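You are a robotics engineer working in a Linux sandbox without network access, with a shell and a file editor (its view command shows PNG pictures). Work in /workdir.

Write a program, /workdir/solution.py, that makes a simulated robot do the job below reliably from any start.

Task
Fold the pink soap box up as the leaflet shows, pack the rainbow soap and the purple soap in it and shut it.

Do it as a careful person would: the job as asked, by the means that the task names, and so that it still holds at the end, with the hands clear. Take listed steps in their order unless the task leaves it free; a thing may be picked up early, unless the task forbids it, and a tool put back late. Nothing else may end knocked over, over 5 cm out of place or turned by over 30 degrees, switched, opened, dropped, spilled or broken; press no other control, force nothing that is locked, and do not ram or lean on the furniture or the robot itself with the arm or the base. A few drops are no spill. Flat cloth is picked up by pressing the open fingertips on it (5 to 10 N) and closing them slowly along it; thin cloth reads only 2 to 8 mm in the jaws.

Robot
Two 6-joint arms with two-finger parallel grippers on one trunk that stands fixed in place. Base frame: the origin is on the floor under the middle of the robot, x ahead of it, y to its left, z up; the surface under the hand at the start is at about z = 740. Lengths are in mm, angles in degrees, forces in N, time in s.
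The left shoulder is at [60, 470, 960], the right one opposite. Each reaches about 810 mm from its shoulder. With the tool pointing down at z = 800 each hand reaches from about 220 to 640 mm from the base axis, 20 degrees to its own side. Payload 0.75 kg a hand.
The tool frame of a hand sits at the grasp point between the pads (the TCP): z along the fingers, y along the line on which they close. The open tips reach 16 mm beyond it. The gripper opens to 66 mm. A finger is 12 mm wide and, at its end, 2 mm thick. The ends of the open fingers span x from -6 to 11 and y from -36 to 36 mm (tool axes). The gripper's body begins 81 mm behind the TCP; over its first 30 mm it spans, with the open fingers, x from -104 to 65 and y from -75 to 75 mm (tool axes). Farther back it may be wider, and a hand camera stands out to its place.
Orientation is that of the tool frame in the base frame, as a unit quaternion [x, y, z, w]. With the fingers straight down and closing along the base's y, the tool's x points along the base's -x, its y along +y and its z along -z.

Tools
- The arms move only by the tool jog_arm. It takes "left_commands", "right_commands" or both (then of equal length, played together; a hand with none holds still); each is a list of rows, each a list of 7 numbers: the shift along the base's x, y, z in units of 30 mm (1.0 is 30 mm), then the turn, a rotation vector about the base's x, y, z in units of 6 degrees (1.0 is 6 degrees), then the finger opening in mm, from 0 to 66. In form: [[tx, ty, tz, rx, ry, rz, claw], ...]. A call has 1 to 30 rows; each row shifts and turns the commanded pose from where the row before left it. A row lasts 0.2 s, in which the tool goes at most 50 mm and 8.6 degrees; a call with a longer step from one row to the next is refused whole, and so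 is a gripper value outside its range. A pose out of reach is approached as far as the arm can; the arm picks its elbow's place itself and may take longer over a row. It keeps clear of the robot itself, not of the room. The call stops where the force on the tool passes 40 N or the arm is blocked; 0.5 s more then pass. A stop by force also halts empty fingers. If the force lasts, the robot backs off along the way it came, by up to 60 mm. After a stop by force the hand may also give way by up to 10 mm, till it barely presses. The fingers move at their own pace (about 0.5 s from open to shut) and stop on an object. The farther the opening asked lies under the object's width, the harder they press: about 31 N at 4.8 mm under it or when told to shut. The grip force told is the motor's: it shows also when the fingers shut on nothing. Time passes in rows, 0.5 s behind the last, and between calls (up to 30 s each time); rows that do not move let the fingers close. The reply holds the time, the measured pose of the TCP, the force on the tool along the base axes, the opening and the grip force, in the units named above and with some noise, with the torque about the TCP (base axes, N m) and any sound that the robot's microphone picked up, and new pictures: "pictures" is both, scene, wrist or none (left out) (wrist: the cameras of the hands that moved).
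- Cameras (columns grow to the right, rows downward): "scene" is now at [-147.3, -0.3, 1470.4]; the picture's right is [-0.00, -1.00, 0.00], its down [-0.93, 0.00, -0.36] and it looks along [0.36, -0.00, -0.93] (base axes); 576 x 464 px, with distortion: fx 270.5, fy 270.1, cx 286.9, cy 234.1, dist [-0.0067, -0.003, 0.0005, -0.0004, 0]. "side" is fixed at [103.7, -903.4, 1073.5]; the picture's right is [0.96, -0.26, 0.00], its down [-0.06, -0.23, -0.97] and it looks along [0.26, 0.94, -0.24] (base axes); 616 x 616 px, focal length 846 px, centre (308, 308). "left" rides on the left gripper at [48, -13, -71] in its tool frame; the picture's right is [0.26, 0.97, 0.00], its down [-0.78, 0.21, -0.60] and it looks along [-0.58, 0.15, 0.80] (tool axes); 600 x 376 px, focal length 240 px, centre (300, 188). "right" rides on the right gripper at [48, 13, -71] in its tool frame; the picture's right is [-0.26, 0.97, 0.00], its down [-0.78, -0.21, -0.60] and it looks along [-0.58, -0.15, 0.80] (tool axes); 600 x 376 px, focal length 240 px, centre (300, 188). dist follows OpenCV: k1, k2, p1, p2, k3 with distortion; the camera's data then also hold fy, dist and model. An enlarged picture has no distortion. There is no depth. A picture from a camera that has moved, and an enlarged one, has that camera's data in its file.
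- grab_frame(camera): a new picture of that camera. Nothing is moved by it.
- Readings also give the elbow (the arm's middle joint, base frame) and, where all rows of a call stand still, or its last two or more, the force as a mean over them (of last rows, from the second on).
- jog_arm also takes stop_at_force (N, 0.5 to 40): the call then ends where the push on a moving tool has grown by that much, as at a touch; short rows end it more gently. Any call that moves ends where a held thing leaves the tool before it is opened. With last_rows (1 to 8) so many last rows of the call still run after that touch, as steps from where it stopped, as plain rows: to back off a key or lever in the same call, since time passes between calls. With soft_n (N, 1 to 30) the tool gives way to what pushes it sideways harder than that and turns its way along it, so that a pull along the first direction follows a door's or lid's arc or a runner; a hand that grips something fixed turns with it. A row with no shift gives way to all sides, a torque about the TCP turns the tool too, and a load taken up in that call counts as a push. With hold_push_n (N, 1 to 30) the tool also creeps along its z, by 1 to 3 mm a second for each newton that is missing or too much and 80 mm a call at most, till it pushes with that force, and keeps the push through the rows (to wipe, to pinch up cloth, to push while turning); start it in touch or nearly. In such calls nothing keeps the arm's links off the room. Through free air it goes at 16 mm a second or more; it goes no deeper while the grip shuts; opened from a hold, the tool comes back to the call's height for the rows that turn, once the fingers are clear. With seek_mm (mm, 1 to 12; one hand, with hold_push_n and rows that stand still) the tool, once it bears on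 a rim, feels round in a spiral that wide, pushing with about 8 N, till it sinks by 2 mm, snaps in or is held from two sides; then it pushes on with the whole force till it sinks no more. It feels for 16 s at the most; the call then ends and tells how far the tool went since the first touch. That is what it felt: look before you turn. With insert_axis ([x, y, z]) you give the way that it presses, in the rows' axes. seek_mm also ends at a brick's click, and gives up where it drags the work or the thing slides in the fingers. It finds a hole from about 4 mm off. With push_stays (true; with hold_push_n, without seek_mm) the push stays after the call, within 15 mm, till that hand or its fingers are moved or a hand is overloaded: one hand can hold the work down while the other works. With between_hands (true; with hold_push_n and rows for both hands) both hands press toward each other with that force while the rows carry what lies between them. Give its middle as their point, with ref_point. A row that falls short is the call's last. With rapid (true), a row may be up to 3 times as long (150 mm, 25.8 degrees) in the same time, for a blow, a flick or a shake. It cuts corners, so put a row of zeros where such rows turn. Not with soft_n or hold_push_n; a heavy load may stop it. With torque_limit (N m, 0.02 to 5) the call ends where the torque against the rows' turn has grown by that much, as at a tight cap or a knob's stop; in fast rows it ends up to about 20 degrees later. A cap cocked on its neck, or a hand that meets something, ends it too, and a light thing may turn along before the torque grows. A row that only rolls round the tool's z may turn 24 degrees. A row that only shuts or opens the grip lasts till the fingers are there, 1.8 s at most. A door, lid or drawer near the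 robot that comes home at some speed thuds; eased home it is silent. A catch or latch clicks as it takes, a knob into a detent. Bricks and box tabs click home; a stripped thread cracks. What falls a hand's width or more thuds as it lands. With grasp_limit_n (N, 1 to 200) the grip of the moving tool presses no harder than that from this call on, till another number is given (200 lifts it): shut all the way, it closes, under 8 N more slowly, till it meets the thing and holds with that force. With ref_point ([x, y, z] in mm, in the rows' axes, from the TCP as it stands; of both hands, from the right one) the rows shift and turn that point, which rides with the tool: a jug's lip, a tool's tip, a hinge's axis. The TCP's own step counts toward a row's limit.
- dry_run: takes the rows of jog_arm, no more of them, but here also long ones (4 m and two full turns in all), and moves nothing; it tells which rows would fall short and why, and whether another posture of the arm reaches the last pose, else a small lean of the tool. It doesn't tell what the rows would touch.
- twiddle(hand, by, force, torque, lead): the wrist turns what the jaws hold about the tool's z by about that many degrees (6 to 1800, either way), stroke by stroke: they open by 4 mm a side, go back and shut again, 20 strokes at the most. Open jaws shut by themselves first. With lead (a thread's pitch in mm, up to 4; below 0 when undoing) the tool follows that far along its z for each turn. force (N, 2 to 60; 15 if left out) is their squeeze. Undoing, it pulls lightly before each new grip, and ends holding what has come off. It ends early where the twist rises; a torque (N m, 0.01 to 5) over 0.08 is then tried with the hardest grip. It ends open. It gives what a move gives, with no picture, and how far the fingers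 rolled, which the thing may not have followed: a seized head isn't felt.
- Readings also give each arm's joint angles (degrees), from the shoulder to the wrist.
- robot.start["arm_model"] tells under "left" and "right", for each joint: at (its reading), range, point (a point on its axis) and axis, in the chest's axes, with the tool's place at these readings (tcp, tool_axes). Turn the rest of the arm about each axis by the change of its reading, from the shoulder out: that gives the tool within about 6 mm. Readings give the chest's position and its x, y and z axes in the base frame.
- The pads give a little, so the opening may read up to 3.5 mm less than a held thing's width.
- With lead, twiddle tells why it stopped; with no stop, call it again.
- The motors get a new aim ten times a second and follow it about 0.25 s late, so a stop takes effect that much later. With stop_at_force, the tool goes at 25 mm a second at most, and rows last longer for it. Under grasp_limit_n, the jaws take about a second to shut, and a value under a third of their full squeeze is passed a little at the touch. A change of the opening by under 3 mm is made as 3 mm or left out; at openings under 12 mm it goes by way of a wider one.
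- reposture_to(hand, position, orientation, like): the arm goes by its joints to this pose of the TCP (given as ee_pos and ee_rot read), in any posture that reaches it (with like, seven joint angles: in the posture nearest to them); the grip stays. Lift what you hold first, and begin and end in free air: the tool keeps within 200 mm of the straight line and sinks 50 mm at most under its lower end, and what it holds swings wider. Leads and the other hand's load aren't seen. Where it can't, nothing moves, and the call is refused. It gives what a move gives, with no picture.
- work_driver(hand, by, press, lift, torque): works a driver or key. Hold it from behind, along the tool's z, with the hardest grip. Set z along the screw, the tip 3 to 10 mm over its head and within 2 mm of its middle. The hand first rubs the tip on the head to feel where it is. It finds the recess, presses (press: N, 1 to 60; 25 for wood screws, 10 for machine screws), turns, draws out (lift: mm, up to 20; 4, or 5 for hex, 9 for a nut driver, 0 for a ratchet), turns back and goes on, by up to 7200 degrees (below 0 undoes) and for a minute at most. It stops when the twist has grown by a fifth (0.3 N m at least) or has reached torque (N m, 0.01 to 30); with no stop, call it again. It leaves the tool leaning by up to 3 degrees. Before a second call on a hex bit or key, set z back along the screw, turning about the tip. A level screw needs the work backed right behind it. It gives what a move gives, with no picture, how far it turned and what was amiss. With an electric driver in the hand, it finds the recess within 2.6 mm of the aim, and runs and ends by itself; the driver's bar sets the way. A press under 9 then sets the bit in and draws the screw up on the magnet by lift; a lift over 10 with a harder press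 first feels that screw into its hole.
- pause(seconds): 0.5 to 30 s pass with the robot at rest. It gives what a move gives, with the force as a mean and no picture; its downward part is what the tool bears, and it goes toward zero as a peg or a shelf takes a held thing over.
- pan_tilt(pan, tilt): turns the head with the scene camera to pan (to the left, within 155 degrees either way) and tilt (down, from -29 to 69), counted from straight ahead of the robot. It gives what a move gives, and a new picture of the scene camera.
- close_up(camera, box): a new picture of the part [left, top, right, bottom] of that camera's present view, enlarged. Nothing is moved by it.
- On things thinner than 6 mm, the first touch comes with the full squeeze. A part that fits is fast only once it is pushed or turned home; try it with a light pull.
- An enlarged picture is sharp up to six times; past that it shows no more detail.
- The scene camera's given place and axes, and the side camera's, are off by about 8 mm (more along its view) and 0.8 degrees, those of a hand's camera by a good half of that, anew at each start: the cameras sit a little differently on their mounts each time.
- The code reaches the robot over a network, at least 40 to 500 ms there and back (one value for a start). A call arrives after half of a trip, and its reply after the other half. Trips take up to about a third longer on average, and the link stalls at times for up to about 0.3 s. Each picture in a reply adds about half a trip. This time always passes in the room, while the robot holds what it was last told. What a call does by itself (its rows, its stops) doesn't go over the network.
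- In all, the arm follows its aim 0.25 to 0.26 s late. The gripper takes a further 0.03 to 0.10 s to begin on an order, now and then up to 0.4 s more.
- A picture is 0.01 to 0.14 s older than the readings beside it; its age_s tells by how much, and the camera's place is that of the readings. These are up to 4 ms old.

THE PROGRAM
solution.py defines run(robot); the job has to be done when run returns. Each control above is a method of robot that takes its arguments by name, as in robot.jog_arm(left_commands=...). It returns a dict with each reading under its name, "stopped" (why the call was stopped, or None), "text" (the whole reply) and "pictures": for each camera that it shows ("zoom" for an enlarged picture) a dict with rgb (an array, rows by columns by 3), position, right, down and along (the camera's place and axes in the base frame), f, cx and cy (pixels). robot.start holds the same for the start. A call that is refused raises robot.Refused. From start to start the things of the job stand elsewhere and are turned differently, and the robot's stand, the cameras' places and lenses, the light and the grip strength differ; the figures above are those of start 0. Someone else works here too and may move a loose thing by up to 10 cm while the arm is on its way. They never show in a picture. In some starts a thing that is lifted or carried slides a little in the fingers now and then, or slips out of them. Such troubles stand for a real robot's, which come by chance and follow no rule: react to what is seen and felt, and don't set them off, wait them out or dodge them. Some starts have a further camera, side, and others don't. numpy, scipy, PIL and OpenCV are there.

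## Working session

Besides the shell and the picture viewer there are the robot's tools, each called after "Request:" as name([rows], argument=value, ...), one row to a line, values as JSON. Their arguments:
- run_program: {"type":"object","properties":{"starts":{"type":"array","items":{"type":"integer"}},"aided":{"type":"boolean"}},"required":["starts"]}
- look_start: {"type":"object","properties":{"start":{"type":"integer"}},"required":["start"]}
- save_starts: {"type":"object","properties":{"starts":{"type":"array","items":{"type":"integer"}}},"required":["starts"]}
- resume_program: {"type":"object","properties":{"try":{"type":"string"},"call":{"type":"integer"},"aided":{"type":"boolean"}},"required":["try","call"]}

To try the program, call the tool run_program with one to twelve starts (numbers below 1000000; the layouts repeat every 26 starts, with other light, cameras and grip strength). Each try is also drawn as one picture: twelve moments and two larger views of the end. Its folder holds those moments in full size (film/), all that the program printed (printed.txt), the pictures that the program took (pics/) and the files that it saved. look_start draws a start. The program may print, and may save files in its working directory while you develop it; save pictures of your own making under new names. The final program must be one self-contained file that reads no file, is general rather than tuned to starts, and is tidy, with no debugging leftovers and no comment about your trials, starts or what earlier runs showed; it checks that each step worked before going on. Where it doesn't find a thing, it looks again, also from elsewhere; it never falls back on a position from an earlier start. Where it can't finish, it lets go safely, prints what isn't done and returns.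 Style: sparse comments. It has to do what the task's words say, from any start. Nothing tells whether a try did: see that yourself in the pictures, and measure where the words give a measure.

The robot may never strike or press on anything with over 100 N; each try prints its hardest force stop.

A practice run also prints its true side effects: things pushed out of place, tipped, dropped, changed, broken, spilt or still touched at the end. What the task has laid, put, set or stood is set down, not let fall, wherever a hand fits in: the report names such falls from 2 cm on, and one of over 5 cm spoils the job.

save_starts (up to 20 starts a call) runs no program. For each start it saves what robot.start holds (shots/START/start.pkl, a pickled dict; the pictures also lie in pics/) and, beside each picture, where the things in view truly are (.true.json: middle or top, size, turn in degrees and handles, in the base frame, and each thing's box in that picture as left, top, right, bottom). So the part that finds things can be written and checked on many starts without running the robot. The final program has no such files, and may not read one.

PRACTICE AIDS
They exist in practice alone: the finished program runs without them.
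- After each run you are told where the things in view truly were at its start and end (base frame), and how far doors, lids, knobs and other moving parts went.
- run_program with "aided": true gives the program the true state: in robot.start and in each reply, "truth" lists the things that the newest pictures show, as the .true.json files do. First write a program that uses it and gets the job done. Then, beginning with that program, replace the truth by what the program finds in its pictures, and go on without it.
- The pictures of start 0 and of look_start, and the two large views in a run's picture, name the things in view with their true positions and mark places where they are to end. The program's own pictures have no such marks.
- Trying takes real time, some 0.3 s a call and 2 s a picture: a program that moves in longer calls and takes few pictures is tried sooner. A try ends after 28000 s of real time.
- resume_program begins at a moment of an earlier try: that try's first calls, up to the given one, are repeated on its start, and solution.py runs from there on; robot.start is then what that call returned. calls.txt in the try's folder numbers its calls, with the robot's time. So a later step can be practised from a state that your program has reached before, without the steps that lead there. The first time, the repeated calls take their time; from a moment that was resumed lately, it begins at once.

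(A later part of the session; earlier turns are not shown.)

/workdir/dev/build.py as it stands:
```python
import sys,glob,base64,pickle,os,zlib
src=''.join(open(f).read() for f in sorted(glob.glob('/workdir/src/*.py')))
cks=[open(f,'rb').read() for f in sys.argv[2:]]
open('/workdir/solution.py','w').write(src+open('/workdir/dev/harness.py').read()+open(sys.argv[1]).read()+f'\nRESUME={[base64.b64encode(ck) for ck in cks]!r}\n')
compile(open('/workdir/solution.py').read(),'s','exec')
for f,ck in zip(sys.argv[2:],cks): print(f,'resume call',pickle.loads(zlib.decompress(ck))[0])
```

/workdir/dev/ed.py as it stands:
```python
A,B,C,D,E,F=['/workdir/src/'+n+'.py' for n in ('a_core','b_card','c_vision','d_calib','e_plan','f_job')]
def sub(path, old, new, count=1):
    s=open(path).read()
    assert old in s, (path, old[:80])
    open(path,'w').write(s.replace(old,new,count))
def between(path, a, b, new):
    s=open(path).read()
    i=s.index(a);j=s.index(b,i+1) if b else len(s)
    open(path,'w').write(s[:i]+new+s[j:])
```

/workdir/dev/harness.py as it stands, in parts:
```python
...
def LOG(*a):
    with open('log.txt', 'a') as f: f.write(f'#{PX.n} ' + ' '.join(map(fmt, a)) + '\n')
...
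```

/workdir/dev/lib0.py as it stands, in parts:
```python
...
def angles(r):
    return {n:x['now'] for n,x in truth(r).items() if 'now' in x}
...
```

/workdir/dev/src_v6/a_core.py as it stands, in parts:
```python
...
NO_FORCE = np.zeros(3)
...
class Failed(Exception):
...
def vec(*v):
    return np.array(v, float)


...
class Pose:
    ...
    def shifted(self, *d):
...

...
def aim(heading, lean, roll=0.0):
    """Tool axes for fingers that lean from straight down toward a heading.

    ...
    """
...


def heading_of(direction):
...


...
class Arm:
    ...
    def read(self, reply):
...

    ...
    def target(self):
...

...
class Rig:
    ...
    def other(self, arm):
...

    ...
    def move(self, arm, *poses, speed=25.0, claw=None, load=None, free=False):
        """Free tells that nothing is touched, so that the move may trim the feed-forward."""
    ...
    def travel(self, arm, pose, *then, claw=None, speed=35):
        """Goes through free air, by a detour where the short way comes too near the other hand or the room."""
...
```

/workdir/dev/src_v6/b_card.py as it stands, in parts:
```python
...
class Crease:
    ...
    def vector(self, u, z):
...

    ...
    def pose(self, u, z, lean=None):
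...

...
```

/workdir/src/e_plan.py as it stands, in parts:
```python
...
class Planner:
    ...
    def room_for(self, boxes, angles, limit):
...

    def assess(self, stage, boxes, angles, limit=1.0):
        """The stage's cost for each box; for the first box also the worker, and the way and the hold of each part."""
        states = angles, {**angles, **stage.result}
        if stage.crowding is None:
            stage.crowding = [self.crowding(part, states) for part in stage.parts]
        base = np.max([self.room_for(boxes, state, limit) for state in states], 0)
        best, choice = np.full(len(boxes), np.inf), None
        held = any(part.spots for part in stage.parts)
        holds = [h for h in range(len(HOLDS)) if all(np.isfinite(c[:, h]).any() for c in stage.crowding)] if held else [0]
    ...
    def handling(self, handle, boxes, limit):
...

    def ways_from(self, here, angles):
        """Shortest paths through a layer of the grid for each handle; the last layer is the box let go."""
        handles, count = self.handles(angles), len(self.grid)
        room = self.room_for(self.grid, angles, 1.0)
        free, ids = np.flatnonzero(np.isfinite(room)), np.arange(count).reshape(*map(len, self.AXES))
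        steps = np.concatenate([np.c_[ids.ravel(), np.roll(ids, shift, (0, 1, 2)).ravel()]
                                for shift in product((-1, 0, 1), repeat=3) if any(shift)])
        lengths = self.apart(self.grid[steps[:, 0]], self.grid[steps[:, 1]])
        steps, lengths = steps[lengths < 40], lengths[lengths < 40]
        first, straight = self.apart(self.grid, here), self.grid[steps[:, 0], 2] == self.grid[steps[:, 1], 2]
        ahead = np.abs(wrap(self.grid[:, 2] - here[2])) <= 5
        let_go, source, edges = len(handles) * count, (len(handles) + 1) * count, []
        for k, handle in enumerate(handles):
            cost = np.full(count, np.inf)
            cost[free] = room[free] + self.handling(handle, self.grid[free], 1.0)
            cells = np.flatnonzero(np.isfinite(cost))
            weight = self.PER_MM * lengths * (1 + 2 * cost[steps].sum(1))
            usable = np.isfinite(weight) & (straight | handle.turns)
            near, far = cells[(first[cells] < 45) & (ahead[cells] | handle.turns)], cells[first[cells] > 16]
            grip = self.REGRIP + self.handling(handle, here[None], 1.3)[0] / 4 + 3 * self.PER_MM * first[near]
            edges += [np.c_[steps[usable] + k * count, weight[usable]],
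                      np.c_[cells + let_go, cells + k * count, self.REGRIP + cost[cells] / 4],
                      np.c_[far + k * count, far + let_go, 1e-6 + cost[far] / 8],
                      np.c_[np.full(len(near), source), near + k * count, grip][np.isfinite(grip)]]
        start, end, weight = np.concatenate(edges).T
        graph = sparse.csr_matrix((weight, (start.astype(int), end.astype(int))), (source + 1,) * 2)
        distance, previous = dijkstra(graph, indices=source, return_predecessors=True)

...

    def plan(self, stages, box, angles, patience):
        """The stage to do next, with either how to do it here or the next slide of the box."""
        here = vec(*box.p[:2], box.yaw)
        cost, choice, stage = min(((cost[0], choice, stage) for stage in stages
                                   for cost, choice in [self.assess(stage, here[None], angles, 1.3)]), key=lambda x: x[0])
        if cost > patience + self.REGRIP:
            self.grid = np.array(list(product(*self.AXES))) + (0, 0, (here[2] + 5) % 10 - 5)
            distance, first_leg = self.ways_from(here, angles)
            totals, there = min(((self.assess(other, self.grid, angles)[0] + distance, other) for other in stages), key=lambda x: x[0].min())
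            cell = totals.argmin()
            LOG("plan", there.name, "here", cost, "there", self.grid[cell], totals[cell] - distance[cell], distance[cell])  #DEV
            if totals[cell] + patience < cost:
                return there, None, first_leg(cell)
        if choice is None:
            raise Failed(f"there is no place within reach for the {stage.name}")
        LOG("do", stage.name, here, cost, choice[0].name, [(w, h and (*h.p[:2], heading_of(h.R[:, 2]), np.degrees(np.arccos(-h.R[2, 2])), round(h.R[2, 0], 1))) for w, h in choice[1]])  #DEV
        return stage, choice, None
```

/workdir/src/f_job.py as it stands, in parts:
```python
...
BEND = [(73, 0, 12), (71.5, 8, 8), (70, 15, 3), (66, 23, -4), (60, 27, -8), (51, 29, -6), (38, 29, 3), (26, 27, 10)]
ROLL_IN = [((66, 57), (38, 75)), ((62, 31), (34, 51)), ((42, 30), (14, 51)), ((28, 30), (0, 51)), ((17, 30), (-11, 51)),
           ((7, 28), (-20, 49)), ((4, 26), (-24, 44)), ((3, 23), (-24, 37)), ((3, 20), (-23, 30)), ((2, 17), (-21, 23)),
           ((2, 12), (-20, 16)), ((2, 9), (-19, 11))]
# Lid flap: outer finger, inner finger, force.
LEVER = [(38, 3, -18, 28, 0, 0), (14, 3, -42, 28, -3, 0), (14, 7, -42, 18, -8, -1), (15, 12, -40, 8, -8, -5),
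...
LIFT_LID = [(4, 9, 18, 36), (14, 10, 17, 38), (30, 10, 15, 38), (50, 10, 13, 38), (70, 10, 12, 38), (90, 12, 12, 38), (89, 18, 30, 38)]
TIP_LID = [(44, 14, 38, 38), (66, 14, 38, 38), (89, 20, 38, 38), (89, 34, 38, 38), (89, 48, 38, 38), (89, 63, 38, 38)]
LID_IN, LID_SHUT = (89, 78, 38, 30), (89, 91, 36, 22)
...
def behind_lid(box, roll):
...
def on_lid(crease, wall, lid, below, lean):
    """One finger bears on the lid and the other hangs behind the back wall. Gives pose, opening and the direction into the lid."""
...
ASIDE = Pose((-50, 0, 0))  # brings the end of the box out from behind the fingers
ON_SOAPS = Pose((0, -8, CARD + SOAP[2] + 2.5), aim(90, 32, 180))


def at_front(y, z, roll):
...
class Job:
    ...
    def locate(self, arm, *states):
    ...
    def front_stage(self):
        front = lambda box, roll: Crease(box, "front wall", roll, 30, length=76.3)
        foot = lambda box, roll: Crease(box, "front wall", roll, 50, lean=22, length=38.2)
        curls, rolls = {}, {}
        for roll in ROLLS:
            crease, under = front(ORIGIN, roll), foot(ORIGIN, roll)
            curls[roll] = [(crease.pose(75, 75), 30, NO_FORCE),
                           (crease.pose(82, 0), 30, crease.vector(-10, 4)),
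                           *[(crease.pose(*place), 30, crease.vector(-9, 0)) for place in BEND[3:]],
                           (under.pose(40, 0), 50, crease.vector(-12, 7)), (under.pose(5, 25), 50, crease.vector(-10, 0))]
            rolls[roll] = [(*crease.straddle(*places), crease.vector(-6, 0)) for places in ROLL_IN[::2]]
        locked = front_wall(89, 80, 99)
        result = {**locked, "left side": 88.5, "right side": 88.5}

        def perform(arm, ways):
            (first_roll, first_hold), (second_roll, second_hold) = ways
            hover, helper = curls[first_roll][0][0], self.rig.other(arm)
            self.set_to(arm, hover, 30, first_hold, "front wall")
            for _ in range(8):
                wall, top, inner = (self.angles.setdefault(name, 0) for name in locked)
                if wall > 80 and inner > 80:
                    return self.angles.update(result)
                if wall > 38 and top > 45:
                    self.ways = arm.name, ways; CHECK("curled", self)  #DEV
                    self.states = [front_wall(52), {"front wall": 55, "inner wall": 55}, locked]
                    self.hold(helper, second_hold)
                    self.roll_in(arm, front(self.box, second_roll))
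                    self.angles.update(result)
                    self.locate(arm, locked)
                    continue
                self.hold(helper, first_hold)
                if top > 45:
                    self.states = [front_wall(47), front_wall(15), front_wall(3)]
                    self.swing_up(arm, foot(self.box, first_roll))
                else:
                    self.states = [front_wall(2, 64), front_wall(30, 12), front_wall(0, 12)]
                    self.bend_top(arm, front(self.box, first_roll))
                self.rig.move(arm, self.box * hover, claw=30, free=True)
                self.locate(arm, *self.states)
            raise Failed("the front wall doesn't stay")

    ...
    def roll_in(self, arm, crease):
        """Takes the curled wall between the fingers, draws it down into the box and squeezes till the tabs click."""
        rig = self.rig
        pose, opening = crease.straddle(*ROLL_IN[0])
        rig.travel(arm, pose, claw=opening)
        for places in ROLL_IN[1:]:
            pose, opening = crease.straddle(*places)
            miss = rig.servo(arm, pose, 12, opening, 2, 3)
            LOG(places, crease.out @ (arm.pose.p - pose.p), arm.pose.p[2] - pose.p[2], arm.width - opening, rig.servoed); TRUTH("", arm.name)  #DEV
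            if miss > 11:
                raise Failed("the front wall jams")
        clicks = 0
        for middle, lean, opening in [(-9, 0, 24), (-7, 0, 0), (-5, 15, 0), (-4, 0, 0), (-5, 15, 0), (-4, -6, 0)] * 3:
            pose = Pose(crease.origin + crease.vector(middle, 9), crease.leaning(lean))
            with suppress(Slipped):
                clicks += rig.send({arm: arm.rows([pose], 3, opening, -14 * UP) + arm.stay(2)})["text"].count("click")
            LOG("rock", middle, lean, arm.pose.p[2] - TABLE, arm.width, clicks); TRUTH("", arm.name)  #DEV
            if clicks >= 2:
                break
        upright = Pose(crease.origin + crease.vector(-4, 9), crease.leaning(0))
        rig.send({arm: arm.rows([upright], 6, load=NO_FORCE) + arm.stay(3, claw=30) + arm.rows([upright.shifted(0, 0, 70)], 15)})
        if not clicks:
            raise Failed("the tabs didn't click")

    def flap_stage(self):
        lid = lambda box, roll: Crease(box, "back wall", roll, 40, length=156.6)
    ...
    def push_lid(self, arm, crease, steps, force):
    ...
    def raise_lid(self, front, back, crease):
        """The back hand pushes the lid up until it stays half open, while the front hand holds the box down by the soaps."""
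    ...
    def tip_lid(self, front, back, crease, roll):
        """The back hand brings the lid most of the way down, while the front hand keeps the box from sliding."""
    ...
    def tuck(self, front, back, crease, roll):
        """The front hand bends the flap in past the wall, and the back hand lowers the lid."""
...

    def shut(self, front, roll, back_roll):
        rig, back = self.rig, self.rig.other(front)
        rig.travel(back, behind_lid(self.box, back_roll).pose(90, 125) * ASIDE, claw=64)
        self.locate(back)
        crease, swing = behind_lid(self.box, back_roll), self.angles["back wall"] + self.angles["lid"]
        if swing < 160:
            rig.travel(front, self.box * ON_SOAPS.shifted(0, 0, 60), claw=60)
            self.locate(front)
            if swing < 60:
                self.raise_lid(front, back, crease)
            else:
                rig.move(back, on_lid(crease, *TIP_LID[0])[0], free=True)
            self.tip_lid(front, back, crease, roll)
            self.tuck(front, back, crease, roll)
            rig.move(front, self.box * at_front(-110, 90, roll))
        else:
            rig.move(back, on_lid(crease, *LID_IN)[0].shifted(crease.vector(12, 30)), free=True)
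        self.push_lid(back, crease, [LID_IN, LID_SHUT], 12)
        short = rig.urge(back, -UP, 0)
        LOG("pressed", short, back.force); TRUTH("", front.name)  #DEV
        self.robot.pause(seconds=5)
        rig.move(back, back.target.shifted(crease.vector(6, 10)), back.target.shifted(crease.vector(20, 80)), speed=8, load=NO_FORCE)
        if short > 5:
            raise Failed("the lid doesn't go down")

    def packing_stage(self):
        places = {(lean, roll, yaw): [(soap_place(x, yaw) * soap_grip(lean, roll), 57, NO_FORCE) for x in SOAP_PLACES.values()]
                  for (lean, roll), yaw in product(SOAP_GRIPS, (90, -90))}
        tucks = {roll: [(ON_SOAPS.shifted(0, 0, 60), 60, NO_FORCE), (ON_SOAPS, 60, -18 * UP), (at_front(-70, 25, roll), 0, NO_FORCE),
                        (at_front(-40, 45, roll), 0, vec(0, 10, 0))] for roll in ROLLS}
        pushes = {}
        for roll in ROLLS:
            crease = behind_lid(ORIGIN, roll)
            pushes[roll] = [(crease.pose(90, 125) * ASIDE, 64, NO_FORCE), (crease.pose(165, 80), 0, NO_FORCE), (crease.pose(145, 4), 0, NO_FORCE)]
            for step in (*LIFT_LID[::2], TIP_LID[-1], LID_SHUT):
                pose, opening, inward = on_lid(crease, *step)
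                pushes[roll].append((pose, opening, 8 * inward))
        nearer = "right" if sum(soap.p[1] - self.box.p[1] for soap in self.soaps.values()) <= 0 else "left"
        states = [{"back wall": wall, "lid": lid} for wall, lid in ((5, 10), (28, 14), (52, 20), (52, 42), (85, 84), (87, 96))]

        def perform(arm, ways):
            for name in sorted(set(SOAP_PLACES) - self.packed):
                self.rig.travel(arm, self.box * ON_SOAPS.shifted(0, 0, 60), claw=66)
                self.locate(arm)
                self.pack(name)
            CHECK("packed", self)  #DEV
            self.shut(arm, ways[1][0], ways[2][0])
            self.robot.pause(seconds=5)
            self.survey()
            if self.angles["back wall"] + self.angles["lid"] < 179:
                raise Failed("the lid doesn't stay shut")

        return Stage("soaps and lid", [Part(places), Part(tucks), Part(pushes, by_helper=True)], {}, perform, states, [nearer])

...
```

```bash
cd /workdir && for s in 16 22; do echo "--- $s"; awk '/do front wall/{f=1} /== front_wall/{f=0} f' runs/085_start$s/log.txt | grep -v "press\|table\|^#[0-9]* \[[0-9.]* [0-9-]* [0-9-]*\] " | cut -c1-170 | sed -n 6,48p; done; ls runs/085_start16/ck* runs/085_start22/ck*
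```

```text
--- 16
#236 bent [14.7 24.6] |  {FW:7.5}
#240 locate left [[71 0.97] [70 0.97]] [-2.7 -1.3] {front wall:7.7 wall top:66.4} [[41950 1.1 75.4] [41429 36.4 24.2] [41954 7.7 66.4]] |  {IW:1.5 WT:70.7 FW:1.3} err [-7
#253 pried [-11.9  23.3] 24.6 |  {FW:40.5}
#258 locate left [[132 0.88] [85 1.00]] [ 1.1 -0.5] {front wall:14.8} [[37028 14.8] [37028 14.8] [37028 14.8]] |  {FW:18.9} err [-6.6  1.6 -0.5]
#262 swing [-5.7 -0. ] |  {WT:63.3 FW:90.7 LFE:103 RFE:109 RS:76.0 LS:79.5}
#264 over [-5.7 -0. ] |  {WT:62.2 BW:1.2 FW:92.5 LFE:106 RFE:111}
#268 locate left [[24 0.16] [25 0.16]] [-0. -2.] {front wall:52.2} [[34047 53.4] [34142 52.2]] |  {FW:52.1 RFE:85.9 LFE:82.9} err [-6.6 -0.4 -0.8]
#268 == curled t 556 real 751
#277 [[62 31] [34 51]] 1.5 0.46 -1.3 [0.91 2] |  {BW:0.10}
#279 [[42 30] [14 51]] -0.59 -0.07 0.90 [0.89 0] |  {WT:64.4}
#281 [[28 30] [0 51]] 1.2 0.86 0.90 [0.73 0] |  {WT:71.1 FW:61.3}
#283 [[17 30] [-11 51]] 0.56 0.59 0.90 [0.90 0] |  {WT:77.5 FW:68.9}
#285 [[7 28] [-20 49]] 0.18 1.0 1.7 [1.3 0] |  {WT:79.3 FW:75.7 LFE:90.9 RFE:94.9}
#289 [[4 26] [-24 44]] -2.0 -0.07 1.1 [6.2 2] |  {WT:81.7 IW:6.2 FW:82.8 LFE:103 RFE:109 LS:82.6 RS:81.2}
#292 [[3 23] [-24 37]] 0.18 -1.1 1.3 [12.1 1] |  {WT:96.3 IW:9.1 FW:81.5 LFE:102 RFE:110 LS:91.4 RS:92.4}
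#296 [[3 20] [-23 30]] -0.57 5.0 2.3 [18.3 2] |  {IW:11.3 LFE:95.8 RFE:109}
#300 [[2 17] [-21 23]] -0.75 11.1 5.1 [27.7 2] |  {WT:94.4 IW:14.6 LFE:88.9 RFE:106} at [368. 153. 116.   0.]
#301 TROUBLE the front wall jams | 
#308 find_box 0.91 [360 153 115]
#308 find_box 0.95 [360 153 115]
#308 find_box 1.00 [372 162 118]
#308 states [[10702 55.6] [10608 57.1 52.8] [10614 52.8 81.1 99.9]]
#308 soap rainbow soap 12 [352.1 -65.7 767. ] -122
#308 soap purple soap 9 [ 426.2 -120.4  767. ] 52.0
#308 survey {RFE:85.9 RS:80.8 IW:1.3 WT:71.2 FW:52.1 LFE:82.9 LS:81.3} err [-7.   0.8  0.1]
#308 plan front wall here 0.66 there [340.  200.  136.1] 0.65 0.15
#308 do front wall [361.  154.8 116.1] 0.66 left [[-90 [22.0 40.0 -60.0 36.0 -0.0]] [-90 [0.0 68.0 -60.0 36.0 -0.0]]]
#310 locate left [[44 0.42] [44 0.38]] [0. 0.] {front wall:55.6}  |  err [-7.   0.8  0.1]
#312 locate left [[86 0.93] [87 0.77]] [-1.5 -1.7] {front wall:51.1}  |  err [-8.5 -0.9 -0.5]
#315 locate right [[83 0.97] [84 0.97]] [0.3 2.6] {}  |  err [-8.2  1.8  0.1]
#320 locate left [[30 0.33] [34 0.35]] [0. 0.] {}  |  err [-8.5  0.1 -0.5]
#322 locate left [[72 0.73] [76 0.89]] [ 0.7 -1.6] {}  |  err [-7.8 -0.4 -0.8]
#323 == curled t 636 real 852
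#330 [[62 31] [34 51]] -0.88 0.94 -0.81 [1.5 0] |  at [368. 151. 116.   0.]
#333 [[42 30] [14 51]] 1.4 0.78 -1.4 [1.4 1] | 
#335 [[28 30] [0 51]] 0.31 0.54 -1.4 [0.44 0] |  {WT:73.0 FW:61.8}
#337 [[17 30] [-11 51]] 0.51 0.46 -1.4 [0.85 0] |  {WT:77.4 FW:69.2 LFE:84.4}
#340 [[7 28] [-20 49]] -1.3 -0.08 0.19 [2.9 1] |  {WT:78.9 FW:79.8 LFE:94.9 RFE:94.3}
#344 [[4 26] [-24 44]] 1.4 -0.18 0.91 [3.6 2] |  {WT:84.2 IW:6.7 LFE:97.1 RFE:96.3 LS:83.8 RS:83.9}
#348 [[3 23] [-24 37]] -2.0 -1.8 0.59 [6.4 2] |  {WT:96.6 IW:7.8 FW:85.4 LFE:103 RFE:103 LS:92.2 RS:92.2}
#350 STOP stopped in row 4 (left hand): the held thing left the tool; the commanded pose is now the  True
#353 [[3 20] [-23 30]] -2.1 -2.4 1.0 [3.0 2] |  {WT:98.5 IW:22.8 FW:86.9 LFE:89.5 RFE:89.6 LS:90.4 RS:90.4}
#355 STOP stopped in row 2 (left hand): the held thing left the tool; the commanded pose is now the  True
--- 22
#270 bent [19.8 29. ] |  {IW:8.4 FW:3.7 WT:111}
#274 locate left [[74 0.97] [74 0.97]] [-2.6 -1.9] {front wall:6.8 wall top:59.6} [[35973 5.3 61.4] [35935 13.6 50.8] [35990 6.8 59.6]] |  {IW:1.5 WT:63.1 FW:1.3} err [ 5
#280 STOP stopped in row 2 (left hand): the force on the tool passed its limit at 40 N (the readings True
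#280 TROUBLE stopped in row 2 (left hand): the force on the tool passed its limit at 40 N (the readings are from after the stop); the commanded pose is now the measured o
#287 find_box 1.0 [339 171 161]
#287 find_box 1.1 [342 177 158]
#287 find_box 1.1 [342 174 158]
#287 states [[16154 7.6] [16106 6.5] [16122 5.7]]
#287 soap rainbow soap 16 [ 421.1 -123.4  767. ] 117
#287 soap purple soap 6 [ 326.6 -158.7  767. ] 108
#287 survey {WT:63.0} err [ 5.1 -4.1  0.4]
#287 plan front wall here 0.29 there [340.  180.  148.4] 0.25 0.13
#287 do front wall [337.1 171.9 158.4] 0.29 left [[-90 [0.0 40.0 -60.0 36.0 0.60]] [-90 [0.0 68.0 -60.0 36.0 0.60]]]
#289 locate left [[84 0.97] [86 0.99]] [-0.9  3.8] {front wall:5.9}  |  err [ 4.2 -0.3 -0.2]
#291 locate right [[94 0.88] [94 0.91]] [ 0.3 -2.1] {}  |  err [ 4.5 -2.4 -0. ]
#296 locate left [[83 0.99] [77 0.99]] [0.8 0.6] {}  |  err [ 5.   0.3 -0.2]
#313 pried [-14.5  24.6] 24.6 |  {FW:44.6}
#318 locate left [[125 0.93] [92 0.98]] [-0.6 -1. ] {front wall:18.8} [[30458 18.8] [30458 18.8] [30458 18.8]] |  {WT:63.3 FW:21.4} err [ 4.3  0.3 -1.3]
#322 swing [-4.3  0.2] |  {WT:62.0 FW:86.4 LFE:95.4 RFE:95.3 RS:79.0}
#324 over [-4.3  0.2] |  {WT:61.0 FW:88.6 LFE:98.7 RFE:98.5} at [332. 174. 158.   0.]
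#328 locate left [[20 0.12] [19 0.15]] [-3.  -0.6] {front wall:51.5}  |  {FW:49.7 LFE:85.0 RFE:84.2} err [1.4 0.7 0.6]
#328 == curled t 699 real 940
#334 [[62 31] [34 51]] 0.18 -0.23 -1.4 [0.75 0] |  at [333. 176. 158.   0.]
#336 [[42 30] [14 51]] 0.97 -1.0 1.0 [0.77 0] |  {WT:63.2 FW:54.1}
#338 [[28 30] [0 51]] -0.42 0.88 0.80 [2.9 0] |  {WT:66.9 FW:67.9}
#341 [[17 30] [-11 51]] -1.6 -0.68 1.1 [2.2 1] |  {WT:76.6 FW:73.2}
#345 [[7 28] [-20 49]] 0.02 -0.28 -0.71 [2.5 2] |  {IW:2.9 FW:81.4 RFE:98.0 LFE:98.3}
#348 [[4 26] [-24 44]] -1.3 -0.28 0.71 [3.8 1] |  {IW:4.6 FW:89.4 RFE:110 LFE:110 RS:82.0 LS:82.0}
#351 [[3 23] [-24 37]] 0.02 -0.44 1.4 [6.6 1] |  {WT:89.2 IW:8.1 FW:88.0 RFE:109 RS:89.7 LS:89.8}
#355 [[3 20] [-23 30]] 0.72 4.8 0.84 [20.4 2] |  {WT:94.7 IW:11.0 FW:85.5 RFE:104 LFE:105 RS:92.2 LS:92.2}
#357 STOP stopped in row 3 (left hand): the force on the tool passed its limit at 50 N (the readings True
#358 TROUBLE stopped in row 3 (left hand): the force on the tool passed its limit at 50 N (the readings are from after the stop); the commanded pose is now the measured o
#365 find_box 1.1 [339 171 159]
#365 find_box 1.1 [342 174 159]
#365 find_box 1.0 [342 174 159]
#365 states [[14162 54.9] [14185 57.5 60.3] [14242 57.6 85.7 99.0]]
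#365 soap rainbow soap 15 [ 421.1 -123.4  767. ] 117
#365 soap purple soap 6 [ 326.6 -158.7  767. ] 108
#365 survey {IW:6.8 WT:63.5 RFE:84.2 FW:51.2 LFE:85.0 RS:79.9 LS:81.1} err [ 5.8 -4.9  0.2] at [334. 178. 158.   0.]
#365 plan front wall here 0.23 there [340.  180.  148.2] 0.26 0.13
#365 do front wall [339.8 173.1 158.2] 0.23 left [[-90 [0.0 40.0 -60.0 36.0 0.60]] [-90 [0.0 68.0 -60.0 36.0 0.60]]]
#367 locate left [[20 0.43] [20 0.42]] [0. 0.] {front wall:57.6}  |  err [ 5.8 -4.9  0.2]
#369 locate left [[115 0.67] [118 0.68]] [0. 0.] {front wall:57.6}  |  err [ 5.8 -4.9  0.2]
runs/085_start16/ck_curled.pkl
runs/085_start16/ck_front_wall.pkl
runs/085_start16/ck_left_lid_wing.pkl
runs/085_start16/ck_left_side.pkl
runs/085_start16/ck_lid_flap.pkl
runs/085_start16/ck_packed.pkl
runs/085_start16/ck_ready.pkl
runs/085_start16/ck_right_lid_wing.pkl
runs/085_start16/ck_right_side.pkl
runs/085_start16/ck_soaps_and_lid.pkl
runs/085_start22/ck_curled.pkl
runs/085_start22/ck_left_side.pkl
runs/085_start22/ck_ready.pkl
runs/085_start22/ck_right_side.pkl
```

```bash
cd /workdir && for d in runs/085_start*; do echo "$d"; grep -h "^#[0-9]* \[\[" $d/log.txt | grep "\[3 23\]\|\[3 20\]\|\[2 17\]\|\[2 12\]\|\[2 9\]" | sed 's/^#[0-9]* //; s/|.*//' | awk '{printf "%s/%s/%s %s  ", $5,$6,$7,$8} END{print ""}' | cut -c1-330; grep -h "rock" $d/log.txt | awk '{printf "%s/%s/%s ",$5,$6,$7} END{print ""}' | cut -c1-200; done; sed -n 272,283p src/f_job.py
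```

```text
runs/085_start0
0.81/-2.8/-1.2 [5.3  0.50/0.80/1.2 [0.18  2.2/2.3/-0.97 [7.3  2.2/0.38/0.74 [2.2  3.9/2.9/-1.6 [8.1  5.0/0.20/1.5 [19.5  3.8/0.15/2.5 [14.0  4.8/0.97/1.9 [17.7  4.6/1.1/2.8 [17.2  4.7/0.01/2.6 [14.7  
4.1/23.4/0 4.8/8.7/0 3.7/13.0/0 4.1/9.6/2 4.0/24.6/0 4.7/8.2/0 3.9/13.0/0 3.9/9.8/0 4.1/12.9/0 4.5/8.8/0 4.7/23.1/0 4.8/8.2/0 4.3/12.7/0 4.2/9.8/0 3.8/12.7/0 4.4/8.8/0 4.8/23.5/0 4.7/8.2/0 3.9/12.7/0 
runs/085_start12
-0.97/-0.72/0.59 [6.4  -0.95/4.5/0.24 [19.5  0.18/-0.89/-0.27 [0.16  -0.61/1.3/-1.2 [3.3  -0.59/1.0/-1.1 [3.3  
3.7/24.1/0 3.8/17.7/0 2.9/12.8/0 3.5/9.0/2 
runs/085_start13
1.4/-0.99/-0.01 [6.6  -1.3/-0.65/0.74 [9.4  -1.6/-1.1/-1.1 [7.3  -0.66/0.32/0.14 [9.2  -1.3/0.90/2.4 [9.1  
2.8/23.5/0 2.6/22.1/0 2.6/13.2/0 2.5/8.4/2 
runs/085_start16
0.18/-1.1/1.3 [12.1  -0.57/5.0/2.3 [18.3  -0.75/11.1/5.1 [27.7  -2.0/-1.8/0.59 [6.4  -2.1/-2.4/1.0 [3.0  0.77/2.2/-1.6 [3.3  -1.4/-1.0/-1.7 [3.7  -0.96/-0.88/-0.60 [3.2  
2.6/25.1/0 2.6/22.6/0 3.2/19.8/0 2.4/20.3/0 2.4/14.4/0 3.4/13.7/0 2.7/22.8/0 2.4/16.3/0 2.5/13.7/0 2.5/12.2/0 2.2/13.7/0 3.2/8.7/2 
runs/085_start18
-0.25/-0.17/0.59 [6.0  0.28/4.1/0.94 [14.4  -0.70/6.7/1.7 [27.5  -0.69/-0.97/-0.16 [1.8  -2.1/-3.6/0.90 [4.3  
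6.0/24.2/0 5.8/8.6/0 4.8/13.2/0 2.1/8.4/2 
runs/085_start22
0.02/-0.44/1.4 [6.6  0.72/4.8/0.84 [20.4  

runs/085_start25
1.8/0.32/0.39 [7.1  -0.92/2.6/1.5 [18.0  0.32/0.31/-0.37 [1.9  0.06/-0.53/0.74 [8.5  -0.49/-0.20/0.20 [8.5  
2.4/24.8/0 2.4/8.0/0 2.5/12.9/0 2.2/9.4/0 2.3/12.9/0 2.8/8.8/2 
runs/085_start5
1.2/-1.6/0.39 [7.5  -0.22/1.6/1.2 [14.3  -0.43/-0.72/1.0 [0.23  -0.47/0.55/0.44 [2.4  -0.78/-0.17/0.20 [3.8  
2.3/23.7/0 1.8/22.4/0 0.72/12.0/0 2.1/11.1/0 1.0/11.8/0 2.8/11.2/0 1.8/23.7/0 1.7/8.4/0 1.0/11.3/0 2.0/9.7/2 
runs/085_start6
2.7/0.58/-0.01 [7.1  0.93/4.0/0.54 [21.9  0.43/9.7/3.0 [32.0  

runs/085_start7
0.78/-1.5/1.2 [7.7  -0.85/3.1/0.74 [18.3  -1.2/0.05/0.83 [0.24  -0.35/-0.75/0.04 [2.4  -0.68/1.6/1.3 [3.2  
2.7/23.5/0 1.8/8.4/0 1.5/13.0/0 2.2/8.4/0 1.7/13.0/0 2.7/8.6/2 
    def fold_ear(self, arm, name, flip):
        """Takes the ear by its faces and turns it about its crease, which also keeps the side upright."""
        rig = self.rig
        at = lambda angle, rise=0: self.box * ear_grip(name, angle, flip, rise)
        rig.travel(arm, at(self.angles.get(name, 0), 50), claw=26)
        self.locate(arm, {name: self.angles[name]} if name in self.angles else {})
        start = self.angles.setdefault(name, 0)
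        rig.send({arm: arm.rows([at(start, 50), at(start, 25)], 15) + arm.rows([at(start)], 6) + arm.stay(4, claw=0)})
        LOG("ear", arm.width)  #DEV
        if arm.width < 0.9:
            raise Failed(f"the hand missed the {name}")
        rig.move(arm, *[at(angle) for angle in np.linspace(start, 146, 12)[1:]], speed=9)
```

```bash
cd /workdir && cat > /tmp/e1.py <<'EOF'
exec(open('dev/ed.py').read())
between(F,'ROLL_IN = [','# Lid flap: outer','''ROLL_IN = [((66, 57), (38, 75)), ((62, 31), (34, 51)), ((42, 30), (14, 51)), ((28, 30), (0, 55)), ((17, 31), (-11, 58)),
           ((8, 31), (-20, 58)), ((4, 31), (-25, 54)), ((4, 28), (-27, 46)), ((3, 24), (-28, 37)), ((3, 20), (-27, 29)),
           ((2, 17), (-24, 22)), ((2, 12), (-21, 15)), ((2, 9), (-19, 11))]
''')
sub(F,"curls[roll] = [(crease.pose(75, 75), 30, NO_FORCE),","curls[roll] = [(crease.pose(45, 100) * ASIDE, 30, NO_FORCE),")
sub(F,"""                    self.roll_in(arm, front(self.box, second_roll))
                    self.angles.update(result)
                    self.locate(arm, locked)
                    continue
""","""                    clicks = self.roll_in(arm, front(self.box, second_roll))
                    self.angles.update(result)
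                    if clicks < 2:
                        self.rig.travel(arm, self.box * hover, claw=30)
                        self.locate(arm, locked)
                    continue
""")
sub(F,"""            raise Failed("the tabs didn't click")
""","""            raise Failed("the tabs didn't click")
        return clicks
""")
sub(F,"self.rig.move(arm, self.box * hover, claw=30, free=True)\n                self.locate(arm, *self.states)","self.rig.move(arm, arm.target.shifted(0, 0, 30), self.box * hover, claw=30, free=True)\n                self.locate(arm, *self.states)")
between(E,'    def plan(self, stages',None,'''    def plan(self, stages, box, angles, patience):
        """The stage to do next, with either how to do it here or the next slide of the box."""
        here = vec(*box.p[:2], box.yaw)
        self.grid = np.array(list(product(*self.AXES))) + (0, 0, (here[2] + 5) % 10 - 5)
        for limit in (1.0, 1.4):
            cost, choice, stage = min(((cost[0], choice, stage) for stage in stages
                                       for cost, choice in [self.assess(stage, here[None], angles, limit + 0.3)]), key=lambda x: x[0])
            if cost > patience + self.REGRIP:
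                distance, first_leg = self.ways_from(here, angles, limit)
                totals, there = min(((self.assess(other, self.grid, angles, limit)[0] + distance, other) for other in stages),
                                    key=lambda x: x[0].min())
                cell = totals.argmin()
                LOG("plan", there.name, "here", cost, "there", self.grid[cell], totals[cell], distance[cell])  #DEV
                if totals[cell] + patience < cost:
                    return there, None, first_leg(cell)
            if choice:
                LOG("do", stage.name, here, cost, choice[0].name, [(w, h and (*h.p[:2], heading_of(h.R[:, 2]), np.degrees(np.arccos(-h.R[2, 2])), round(h.R[2, 0], 1))) for w, h in choice[1]])  #DEV
                return stage, choice, None
        raise Failed(f"there is no place within reach for the {stage.name}")
''')
sub(E,"def ways_from(self, here, angles):","def ways_from(self, here, angles, limit):")
sub(E,"room = self.room_for(self.grid, angles, 1.0)","room = self.room_for(self.grid, angles, limit)")
sub(E,"self.handling(handle, self.grid[free], 1.0)","self.handling(handle, self.grid[free], limit)")
sub(E,"self.handling(handle, here[None], 1.3)[0]","self.handling(handle, here[None], limit + 0.3)[0]")
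sub(E,"def assess(self, stage, boxes, angles, limit=1.0):","def assess(self, stage, boxes, angles, limit):")
EOF
python3 /tmp/e1.py; (python3 dev/t2.py 0 16 22 4 > /tmp/p1.txt 2>&1 &  python3 dev/t2.py 6 8 10 11 > /tmp/p2.txt 2>&1; wait); cat /tmp/p1.txt /tmp/p2.txt
```

```text
0 >rs:R(300,-20,-52)0.45 >ls:L(340,140,-142)0.96 >fw:L(340,160,158)0.17 >rlw:L(440,80,68)0.16 >llw:L(300,280,-152)0.25 >lf:L(300,100,-52)0.17 >sal:R(380,40,-2)0.19 91s
16 >rs:L(340,180,6)0.69 >ls:L(360,160,-114)1.13 >fw:L(340,200,136)0.61 >llw:L(340,280,-164)0.26 >rlw:L(460,80,66)0.59 >lf:L(300,120,-54)0.30 >sal:R(340,100,-14)0.53 40s
22 >>rs:L(360,160,22)0.39 >ls:L(360,100,-98)1.02 >fw:L(340,180,152)0.23 >rlw:L(460,100,62)0.14 >llw:L(320,300,-158)0.37 >lf:L(340,80,-38)0.17 >sal:R(360,40,2)0.26 37s
4 >rs:L(360,160,29)0.29 >ls:L(380,140,-141)0.66 >fw:L(340,160,159)0.19 >rlw:L(460,100,69)0.10 >llw:L(340,280,-161)0.33 >lf:L(380,40,-11)0.13 >sal:R(380,40,-1)0.19 31s
6 >rs:L(320,200,8)0.75 >ls:L(320,200,-112)2.23 >fw:L(320,180,138)0.61 >llw:L(320,300,-162)0.29 >rlw:L(500,140,78)0.92 >lf:L(280,140,-72)0.38 >sal:R(340,120,-12)1.11 78s
8 ls:L(351,97,-118)0.44 >rs:L(360,140,42)0.71 >fw:L(340,140,162)0.18 >rlw:L(460,80,72)0.11 >llw:L(340,280,-158)0.27 >lf:L(380,40,-8)0.10 >sal:R(380,20,2)0.17 60s
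10 ls:L(328,167,-147)0.31 >rs:L(380,120,33)0.72 >fw:L(340,140,163)0.18 >rlw:L(460,80,73)0.12 >llw:L(300,260,-147)0.21 >lf:L(380,40,-7)0.10 sal:R(380,40,-7)0.28 43s
11 ls:L(341,54,-117)0.62 >rs:L(360,140,43)0.73 >fw:L(340,160,163)0.20 >rlw:L(460,100,73)0.13 >llw:L(340,280,-157)0.26 >lf:L(380,40,-7)0.09 sal:R(380,40,-7)0.28 38s
```

```bash
cd /workdir && cat > /tmp/e1.py <<'EOF'
exec(open('dev/ed.py').read())
between(F,'    def shut(','        self.push_lid(back, crease, [LID_IN, LID_SHUT]','''    def shut(self, front, roll, back_roll):
        rig, back = self.rig, self.rig.other(front)
        stations = {front: self.box * OVER_SOAPS, back: behind_lid(self.box, back_roll).pose(90, 125) * ASIDE}
        for arm in sorted(stations, key=lambda arm: np.linalg.norm(arm.target.p - self.box.p)):
            rig.travel(arm, stations[arm], claw=60)
        self.locate(back, {name: self.angles[name] for name in ("back wall", "lid") if self.angles["back wall"] > 15})
        crease, swing = behind_lid(self.box, back_roll), self.angles["back wall"] + self.angles["lid"]
        if swing < 160:
            self.locate(front)
            if swing < 60:
                self.raise_lid(front, back, crease)
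            else:
                rig.move(back, on_lid(crease, *TIP_LID[0])[0], free=True)
            self.tip_lid(front, back, crease, roll)
            self.tuck(front, back, crease, roll)
        rig.move(front, self.box * at_front(-110, 90, roll))
        if swing >= 160:
            rig.move(back, on_lid(crease, *LID_IN)[0].shifted(crease.vector(12, 30)), free=True)
''')
sub(F,"aim(90, 32, 180))\n","aim(90, 32, 180))\nOVER_SOAPS = ON_SOAPS.shifted(0, 0, 60)\n")
sub(F,"[(ON_SOAPS.shifted(0, 0, 60), 60, NO_FORCE)","[(OVER_SOAPS, 60, NO_FORCE)")
sub(F,"self.box * ON_SOAPS.shifted(0, 0, 60), claw=66","self.box * OVER_SOAPS, claw=66")
sub(F,"for step in (*LIFT_LID[::2], TIP_LID[-1], LID_SHUT):","for step in (*LIFT_LID[1::2], TIP_LID[-1], LID_SHUT):")
EOF
python3 /tmp/e1.py; grep -n "ON_SOAPS\|OVER_SOAPS" src/f_job.py; python3 dev/build.py dev/full.py; rm -rf dev/src_v7; cp -r src dev/src_v7
```

```text
56:ON_SOAPS = Pose((0, -8, CARD + SOAP[2] + 2.5), aim(90, 32, 180))
57:OVER_SOAPS = ON_SOAPS.shifted(0, 0, 60)
560:        rig, pressing = self.rig, self.box * ON_SOAPS
604:        stations = {front: self.box * OVER_SOAPS, back: behind_lid(self.box, back_roll).pose(90, 125) * ASIDE}
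631:        tucks = {roll: [(OVER_SOAPS, 60, NO_FORCE), (ON_SOAPS, 60, -18 * UP), (at_front(-70, 25, roll), 0, NO_FORCE),
645:                self.rig.travel(arm, self.box * OVER_SOAPS, claw=66)
```

Request:
run_program(starts=[0,5,6,16,22,1,3,8,14,19,21,24], aided=true)

```text
start 0: the program ran to its end; ended at 1184 s after 582 calls; force stops 0; side effects: none; picture: runs/093_start0/film.png
truly, at the start (base frame, mm): pink soap box middle [259.0, 41.0, 741.0], turned -102.0 degrees; rainbow soap middle [352.0, -259.0, 758.0], turned -169.0 degrees; pink soap box inside top [260.0, 41.0, 743.0], turned -102.0 degrees; purple soap middle [363.0, -354.0, 758.0], turned -176.0 degrees; pink soap box lid middle [390.0, 12.0, 741.0], turned to -0.0 degrees (shut 90.0, open 0.0); pink soap box back wall middle [327.0, 26.0, 741.0], turned to -0.0 degrees (shut 90.0, open 0.0); pink soap box right lid wing middle [371.0, -80.0, 741.0], turned to 0.0 degrees (shut 90.0, open 0.0); pink soap box lid flap middle [448.0, -1.0, 741.0], turned to 0.0 degrees (shut 90.0, open 0.0); pink soap box right back ear middle [303.0, -75.0, 741.0], turned to 0.0 degrees (shut 90.0, open 0.0); pink soap box left lid wing middle [412.0, 104.0, 741.0], turned to 0.0 degrees (shut 90.0, open 0.0); pink soap box left back ear middle [348.0, 128.0, 741.0], turned to 0.0 degrees (shut 90.0, open 0.0); pink soap box right side middle [236.0, -61.0, 741.0], turned to 0.0 degrees (shut 90.0, open 0.0); pink soap box left side middle [281.0, 144.0, 741.0], turned to 0.0 degrees (shut 90.0, open 0.0); pink soap box front wall middle [190.0, 56.0, 741.0], turned to -0.0 degrees (shut 90.0, open 0.0); pink soap box left front ear middle [212.0, 158.0, 741.0], turned to 0.0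 degrees (shut 90.0, open 0.0); soap board middle [358.0, -307.0, 743.0], turned -173.0 degrees
truly, at the end (base frame, mm): pink soap box middle [406.0, 1.0, 741.0], turned 4.0 degrees; rainbow soap middle [371.0, 7.0, 755.0], turned 94.0 degrees; pink soap box inside top [406.0, 3.0, 743.0], turned 4.0 degrees; purple soap middle [439.0, 9.0, 755.0], turned 93.0 degrees; soap board middle [358.0, -307.0, 743.0], turned -173.0 degrees
truly, parts that move: pink soap box lid turns from 90 (shut) to 0 (open) degrees: -0 at the start, -0.1 to 96.7 on the way, 96.7 at the end; pink soap box back wall turns from 90 (shut) to 0 (open) degrees: -0 at the start, -0.1 to 90.9 on the way, 86.3 at the end; pink soap box right lid wing turns from 90 (shut) to 0 (open) degrees: 0 at the start, -0.1 to 172 on the way, 99 at the end; pink soap box lid flap turns from 90 (shut) to 0 (open) degrees: 0 at the start, 0 to 117.1 on the way, 82.4 at the end; pink soap box right back ear turns from 90 (shut) to 0 (open) degrees: 0 at the start, -12 to 142.1 on the way, 89.2 at the end; pink soap box left lid wing turns from 90 (shut) to 0 (open) degrees: 0 at the start, -0.3 to 172 on the way, 99.8 at the end; pink soap box left back ear turns from 90 (shut) to 0 (open) degrees: 0 at the start, -10.3 to 144.1 on the way, 89.2 at the end; pink soap box right side turns from 90 (shut) to 0 (open) degrees: 0 at the start, 0 to 139.9 on the way, 89.9 at the end

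start 5: the program ran to its end; ended at 1029 s after 521 calls; force stops 0; side effects: none; picture: runs/093_start5/film.png
truly, at the start (base frame, mm): pink soap box middle [378.0, 115.0, 741.0], turned 32.0 degrees; rainbow soap middle [369.0, -202.0, 758.0], turned -69.0 degrees; pink soap box inside top [377.0, 117.0, 743.0], turned 32.0 degrees; purple soap middle [461.0, -175.0, 758.0], turned -76.0 degrees; pink soap box back wall middle [341.0, 174.0, 741.0], turned to -0.0 degrees (shut 90.0, open 0.0); pink soap box left back ear middle [253.0, 118.0, 741.0], turned to 0.0 degrees (shut 90.0, open 0.0); pink soap box left side middle [290.0, 60.0, 741.0], turned to 0.0 degrees (shut 90.0, open 0.0); pink soap box lid middle [307.0, 229.0, 741.0], turned to -0.0 degrees (shut 90.0, open 0.0); pink soap box front wall middle [415.0, 56.0, 741.0], turned to -0.0 degrees (shut 90.0, open 0.0); pink soap box left lid wing middle [226.0, 181.0, 741.0], turned to 0.0 degrees (shut 90.0, open 0.0); pink soap box left front ear middle [327.0, 0.0, 741.0], turned to 0.0 degrees (shut 90.0, open 0.0); pink soap box wall top middle [427.0, 38.0, 741.0], turned to -0.0 degrees (shut 90.0, open 0.0); soap board middle [415.0, -189.0, 743.0], turned -73.0 degrees; pink soap box right back ear middle [430.0, 229.0, 741.0], turned to 0.0 degrees (shut 90.0, open 0.0); pink soap box right side middle [467.0, 171.0, 741.0], turned to 0.0 degrees (shut 90.0, open 0.0); pink soap box inner wall middle [438.0, 20.0, 741.0], turned to -0.0 degrees (shut 90.0, open 0.0)
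truly, at the end (base frame, mm): pink soap box middle [403.0, 5.0, 741.0], turned 5.0 degrees; rainbow soap middle [366.0, 8.0, 755.0], turned -84.0 degrees; pink soap box inside top [403.0, 7.0, 743.0], turned 5.0 degrees; purple soap middle [435.0, 11.0, 755.0], turned -85.0 degrees; soap board middle [415.0, -189.0, 743.0], turned -73.0 degrees; soap box leaflet middle [713.0, 278.0, 873.0], turned -83.0 degrees
truly, parts that move: pink soap box back wall turns from 90 (shut) to 0 (open) degrees: -0 at the start, -0.2 to 90.8 on the way, 86.2 at the end; pink soap box left back ear turns from 90 (shut) to 0 (open) degrees: 0 at the start, -14 to 145.4 on the way, 89.2 at the end; pink soap box left side turns from 90 (shut) to 0 (open) degrees: 0 at the start, 0 to 140.8 on the way, 89.9 at the end; pink soap box lid turns from 90 (shut) to 0 (open) degrees: -0 at the start, -0.1 to 96.5 on the way, 96.5 at the end; pink soap box front wall turns from 90 (shut) to 0 (open) degrees: -0 at the start, -0.1 to 90.7 on the way, 89.2 at the end; pink soap box left lid wing turns from 90 (shut) to 0 (open) degrees: 0 at the start, 0 to 172 on the way, 99.6 at the end; pink soap box left front ear turns from 90 (shut) to 0 (open) degrees: 0 at the start, -14 to 143.5 on the way, 89.4 at the end; pink soap box wall top turns from 90 (shut) to 0 (open) degrees: -0 at the start, -0 to 105.7 on the way, 81.8 at the end

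start 6: the program ran to its end; ended at 1145 s after 539 calls; force stops 0; side effects: none; picture: runs/093_start6/film.png
truly, at the start (base frame, mm): pink soap box middle [327.0, 244.0, 741.0], turned 8.0 degrees; rainbow soap middle [495.0, -44.0, 758.0], turned 83.0 degrees; pink soap box inside top [327.0, 245.0, 743.0], turned 8.0 degrees; purple soap middle [401.0, -26.0, 758.0], turned 76.0 degrees; soap board middle [448.0, -35.0, 743.0], turned 79.0 degrees; pink soap box back wall middle [318.0, 313.0, 741.0], turned to -0.0 degrees (shut 90.0, open 0.0); pink soap box lid middle [309.0, 377.0, 741.0], turned to -0.0 degrees (shut 90.0, open 0.0); pink soap box right back ear middle [421.0, 326.0, 741.0], turned to 0.0 degrees (shut 90.0, open 0.0); pink soap box right lid wing middle [402.0, 392.0, 741.0], turned to 0.0 degrees (shut 90.0, open 0.0); pink soap box lid flap middle [301.0, 436.0, 741.0], turned to 0.0 degrees (shut 90.0, open 0.0); pink soap box right side middle [431.0, 258.0, 741.0], turned to 0.0 degrees (shut 90.0, open 0.0); pink soap box inner wall middle [342.0, 132.0, 741.0], turned to -0.0 degrees (shut 90.0, open 0.0); pink soap box left back ear middle [214.0, 298.0, 741.0], turned to 0.0 degrees (shut 90.0, open 0.0); pink soap box left lid wing middle [215.0, 366.0, 741.0], turned to 0.0 degrees (shut 90.0, open 0.0); pink soap box wall top middle [339.0, 153.0, 741.0], turned to -0.0 degrees (shut 90.0, open 0.0); pink soap box front wall middle [337.0, 174.0, 741.0], turned to -0.0 degrees (shut 90.0, open 0.0)
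truly, at the end (base frame, mm): pink soap box middle [331.0, 117.0, 741.0], turned -7.0 degrees; rainbow soap middle [294.0, 124.0, 755.0], turned 83.0 degrees; pink soap box inside top [331.0, 118.0, 743.0], turned -7.0 degrees; purple soap middle [364.0, 123.0, 755.0], turned 83.0 degrees; pink soap box back wall middle [337.0, 169.0, 760.0], turned to 86.4 degrees (shut 90.0, open 0.0); pink soap box right back ear middle [402.0, 157.0, 759.0], turned to 89.5 degrees (shut 90.0, open 0.0); pink soap box left back ear middle [271.0, 173.0, 759.0], turned to 89.5 degrees (shut 90.0, open 0.0); pink soap box lid middle [332.0, 124.0, 775.0], turned to 97.1 degrees (shut 90.0, open 0.0); pink soap box right lid wing middle [411.0, 113.0, 762.0], turned to 99.4 degrees (shut 90.0, open 0.0); pink soap box left lid wing middle [253.0, 132.0, 762.0], turned to 101.8 degrees (shut 90.0, open 0.0); pink soap box right side middle [417.0, 106.0, 760.0], turned to 89.9 degrees (shut 90.0, open 0.0); pink soap box left side middle [245.0, 127.0, 760.0], turned to 89.9 degrees (shut 90.0, open 0.0)
truly, parts that move: pink soap box back wall turns from 90 (shut) to 0 (open) degrees: -0 at the start, -6.8 to 90.8 on the way, 86.4 at the end; pink soap box lid turns from 90 (shut) to 0 (open) degrees: -0 at the start, -0.3 to 97.1 on the way, 97.1 at the end; pink soap box right back ear turns from 90 (shut) to 0 (open) degrees: 0 at the start, -0.8 to 143.2 on the way, 89.5 at the end; pink soap box right lid wing turns from 90 (shut) to 0 (open) degrees: 0 at the start, 0 to 172 on the way, 99.4 at the end; pink soap box lid flap turns from 90 (shut) to 0 (open) degrees: 0 at the start, -0.2 to 113.4 on the way, 81.9 at the end; pink soap box right side turns from 90 (shut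) to 0 (open) degrees: 0 at the start, 0 to 134.6 on the way, 89.9 at the end; pink soap box inner wall turns from 90 (shut) to 0 (open) degrees: -0 at the start, -0 to 108.4 on the way, 96.4 at the end; pink soap box left back ear turns from 90 (shut) to 0 (open) degrees: 0 at the start, -4.7 to 145.6 on the way, 89.5 at the end

start 16: the program ran to its end; ended at 1090 s after 539 calls; force stops 0; side effects: none; picture: runs/093_start16/film.png
truly, at the start (base frame, mm): pink soap box middle [304.0, 155.0, 741.0], turned 6.0 degrees; rainbow soap middle [359.0, -67.0, 758.0], turned -122.0 degrees; pink soap box inside top [304.0, 156.0, 743.0], turned 6.0 degrees; purple soap middle [437.0, -124.0, 758.0], turned -129.0 degrees; pink soap box right back ear middle [400.0, 234.0, 741.0], turned to 0.0 degrees (shut 90.0, open 0.0); pink soap box right side middle [408.0, 166.0, 741.0], turned to 0.0 degrees (shut 90.0, open 0.0); pink soap box back wall middle [297.0, 224.0, 741.0], turned to -0.0 degrees (shut 90.0, open 0.0); pink soap box right lid wing middle [384.0, 300.0, 741.0], turned to 0.0 degrees (shut 90.0, open 0.0); pink soap box lid middle [290.0, 288.0, 741.0], turned to -0.0 degrees (shut 90.0, open 0.0); pink soap box right front ear middle [415.0, 96.0, 741.0], turned to 0.0 degrees (shut 90.0, open 0.0); pink soap box front wall middle [311.0, 85.0, 741.0], turned to -0.0 degrees (shut 90.0, open 0.0); pink soap box lid flap middle [283.0, 348.0, 741.0], turned to 0.0 degrees (shut 90.0, open 0.0); pink soap box wall top middle [314.0, 64.0, 741.0], turned to -0.0 degrees (shut 90.0, open 0.0); pink soap box left back ear middle [193.0, 212.0, 741.0], turned to 0.0 degrees (shut 90.0, open 0.0); pink soap box inner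 wall middle [316.0, 43.0, 741.0], turned to -0.0 degrees (shut 90.0, open 0.0); pink soap box left side middle [200.0, 144.0, 741.0], turned to 0.0 degrees (shut 90.0, open 0.0)
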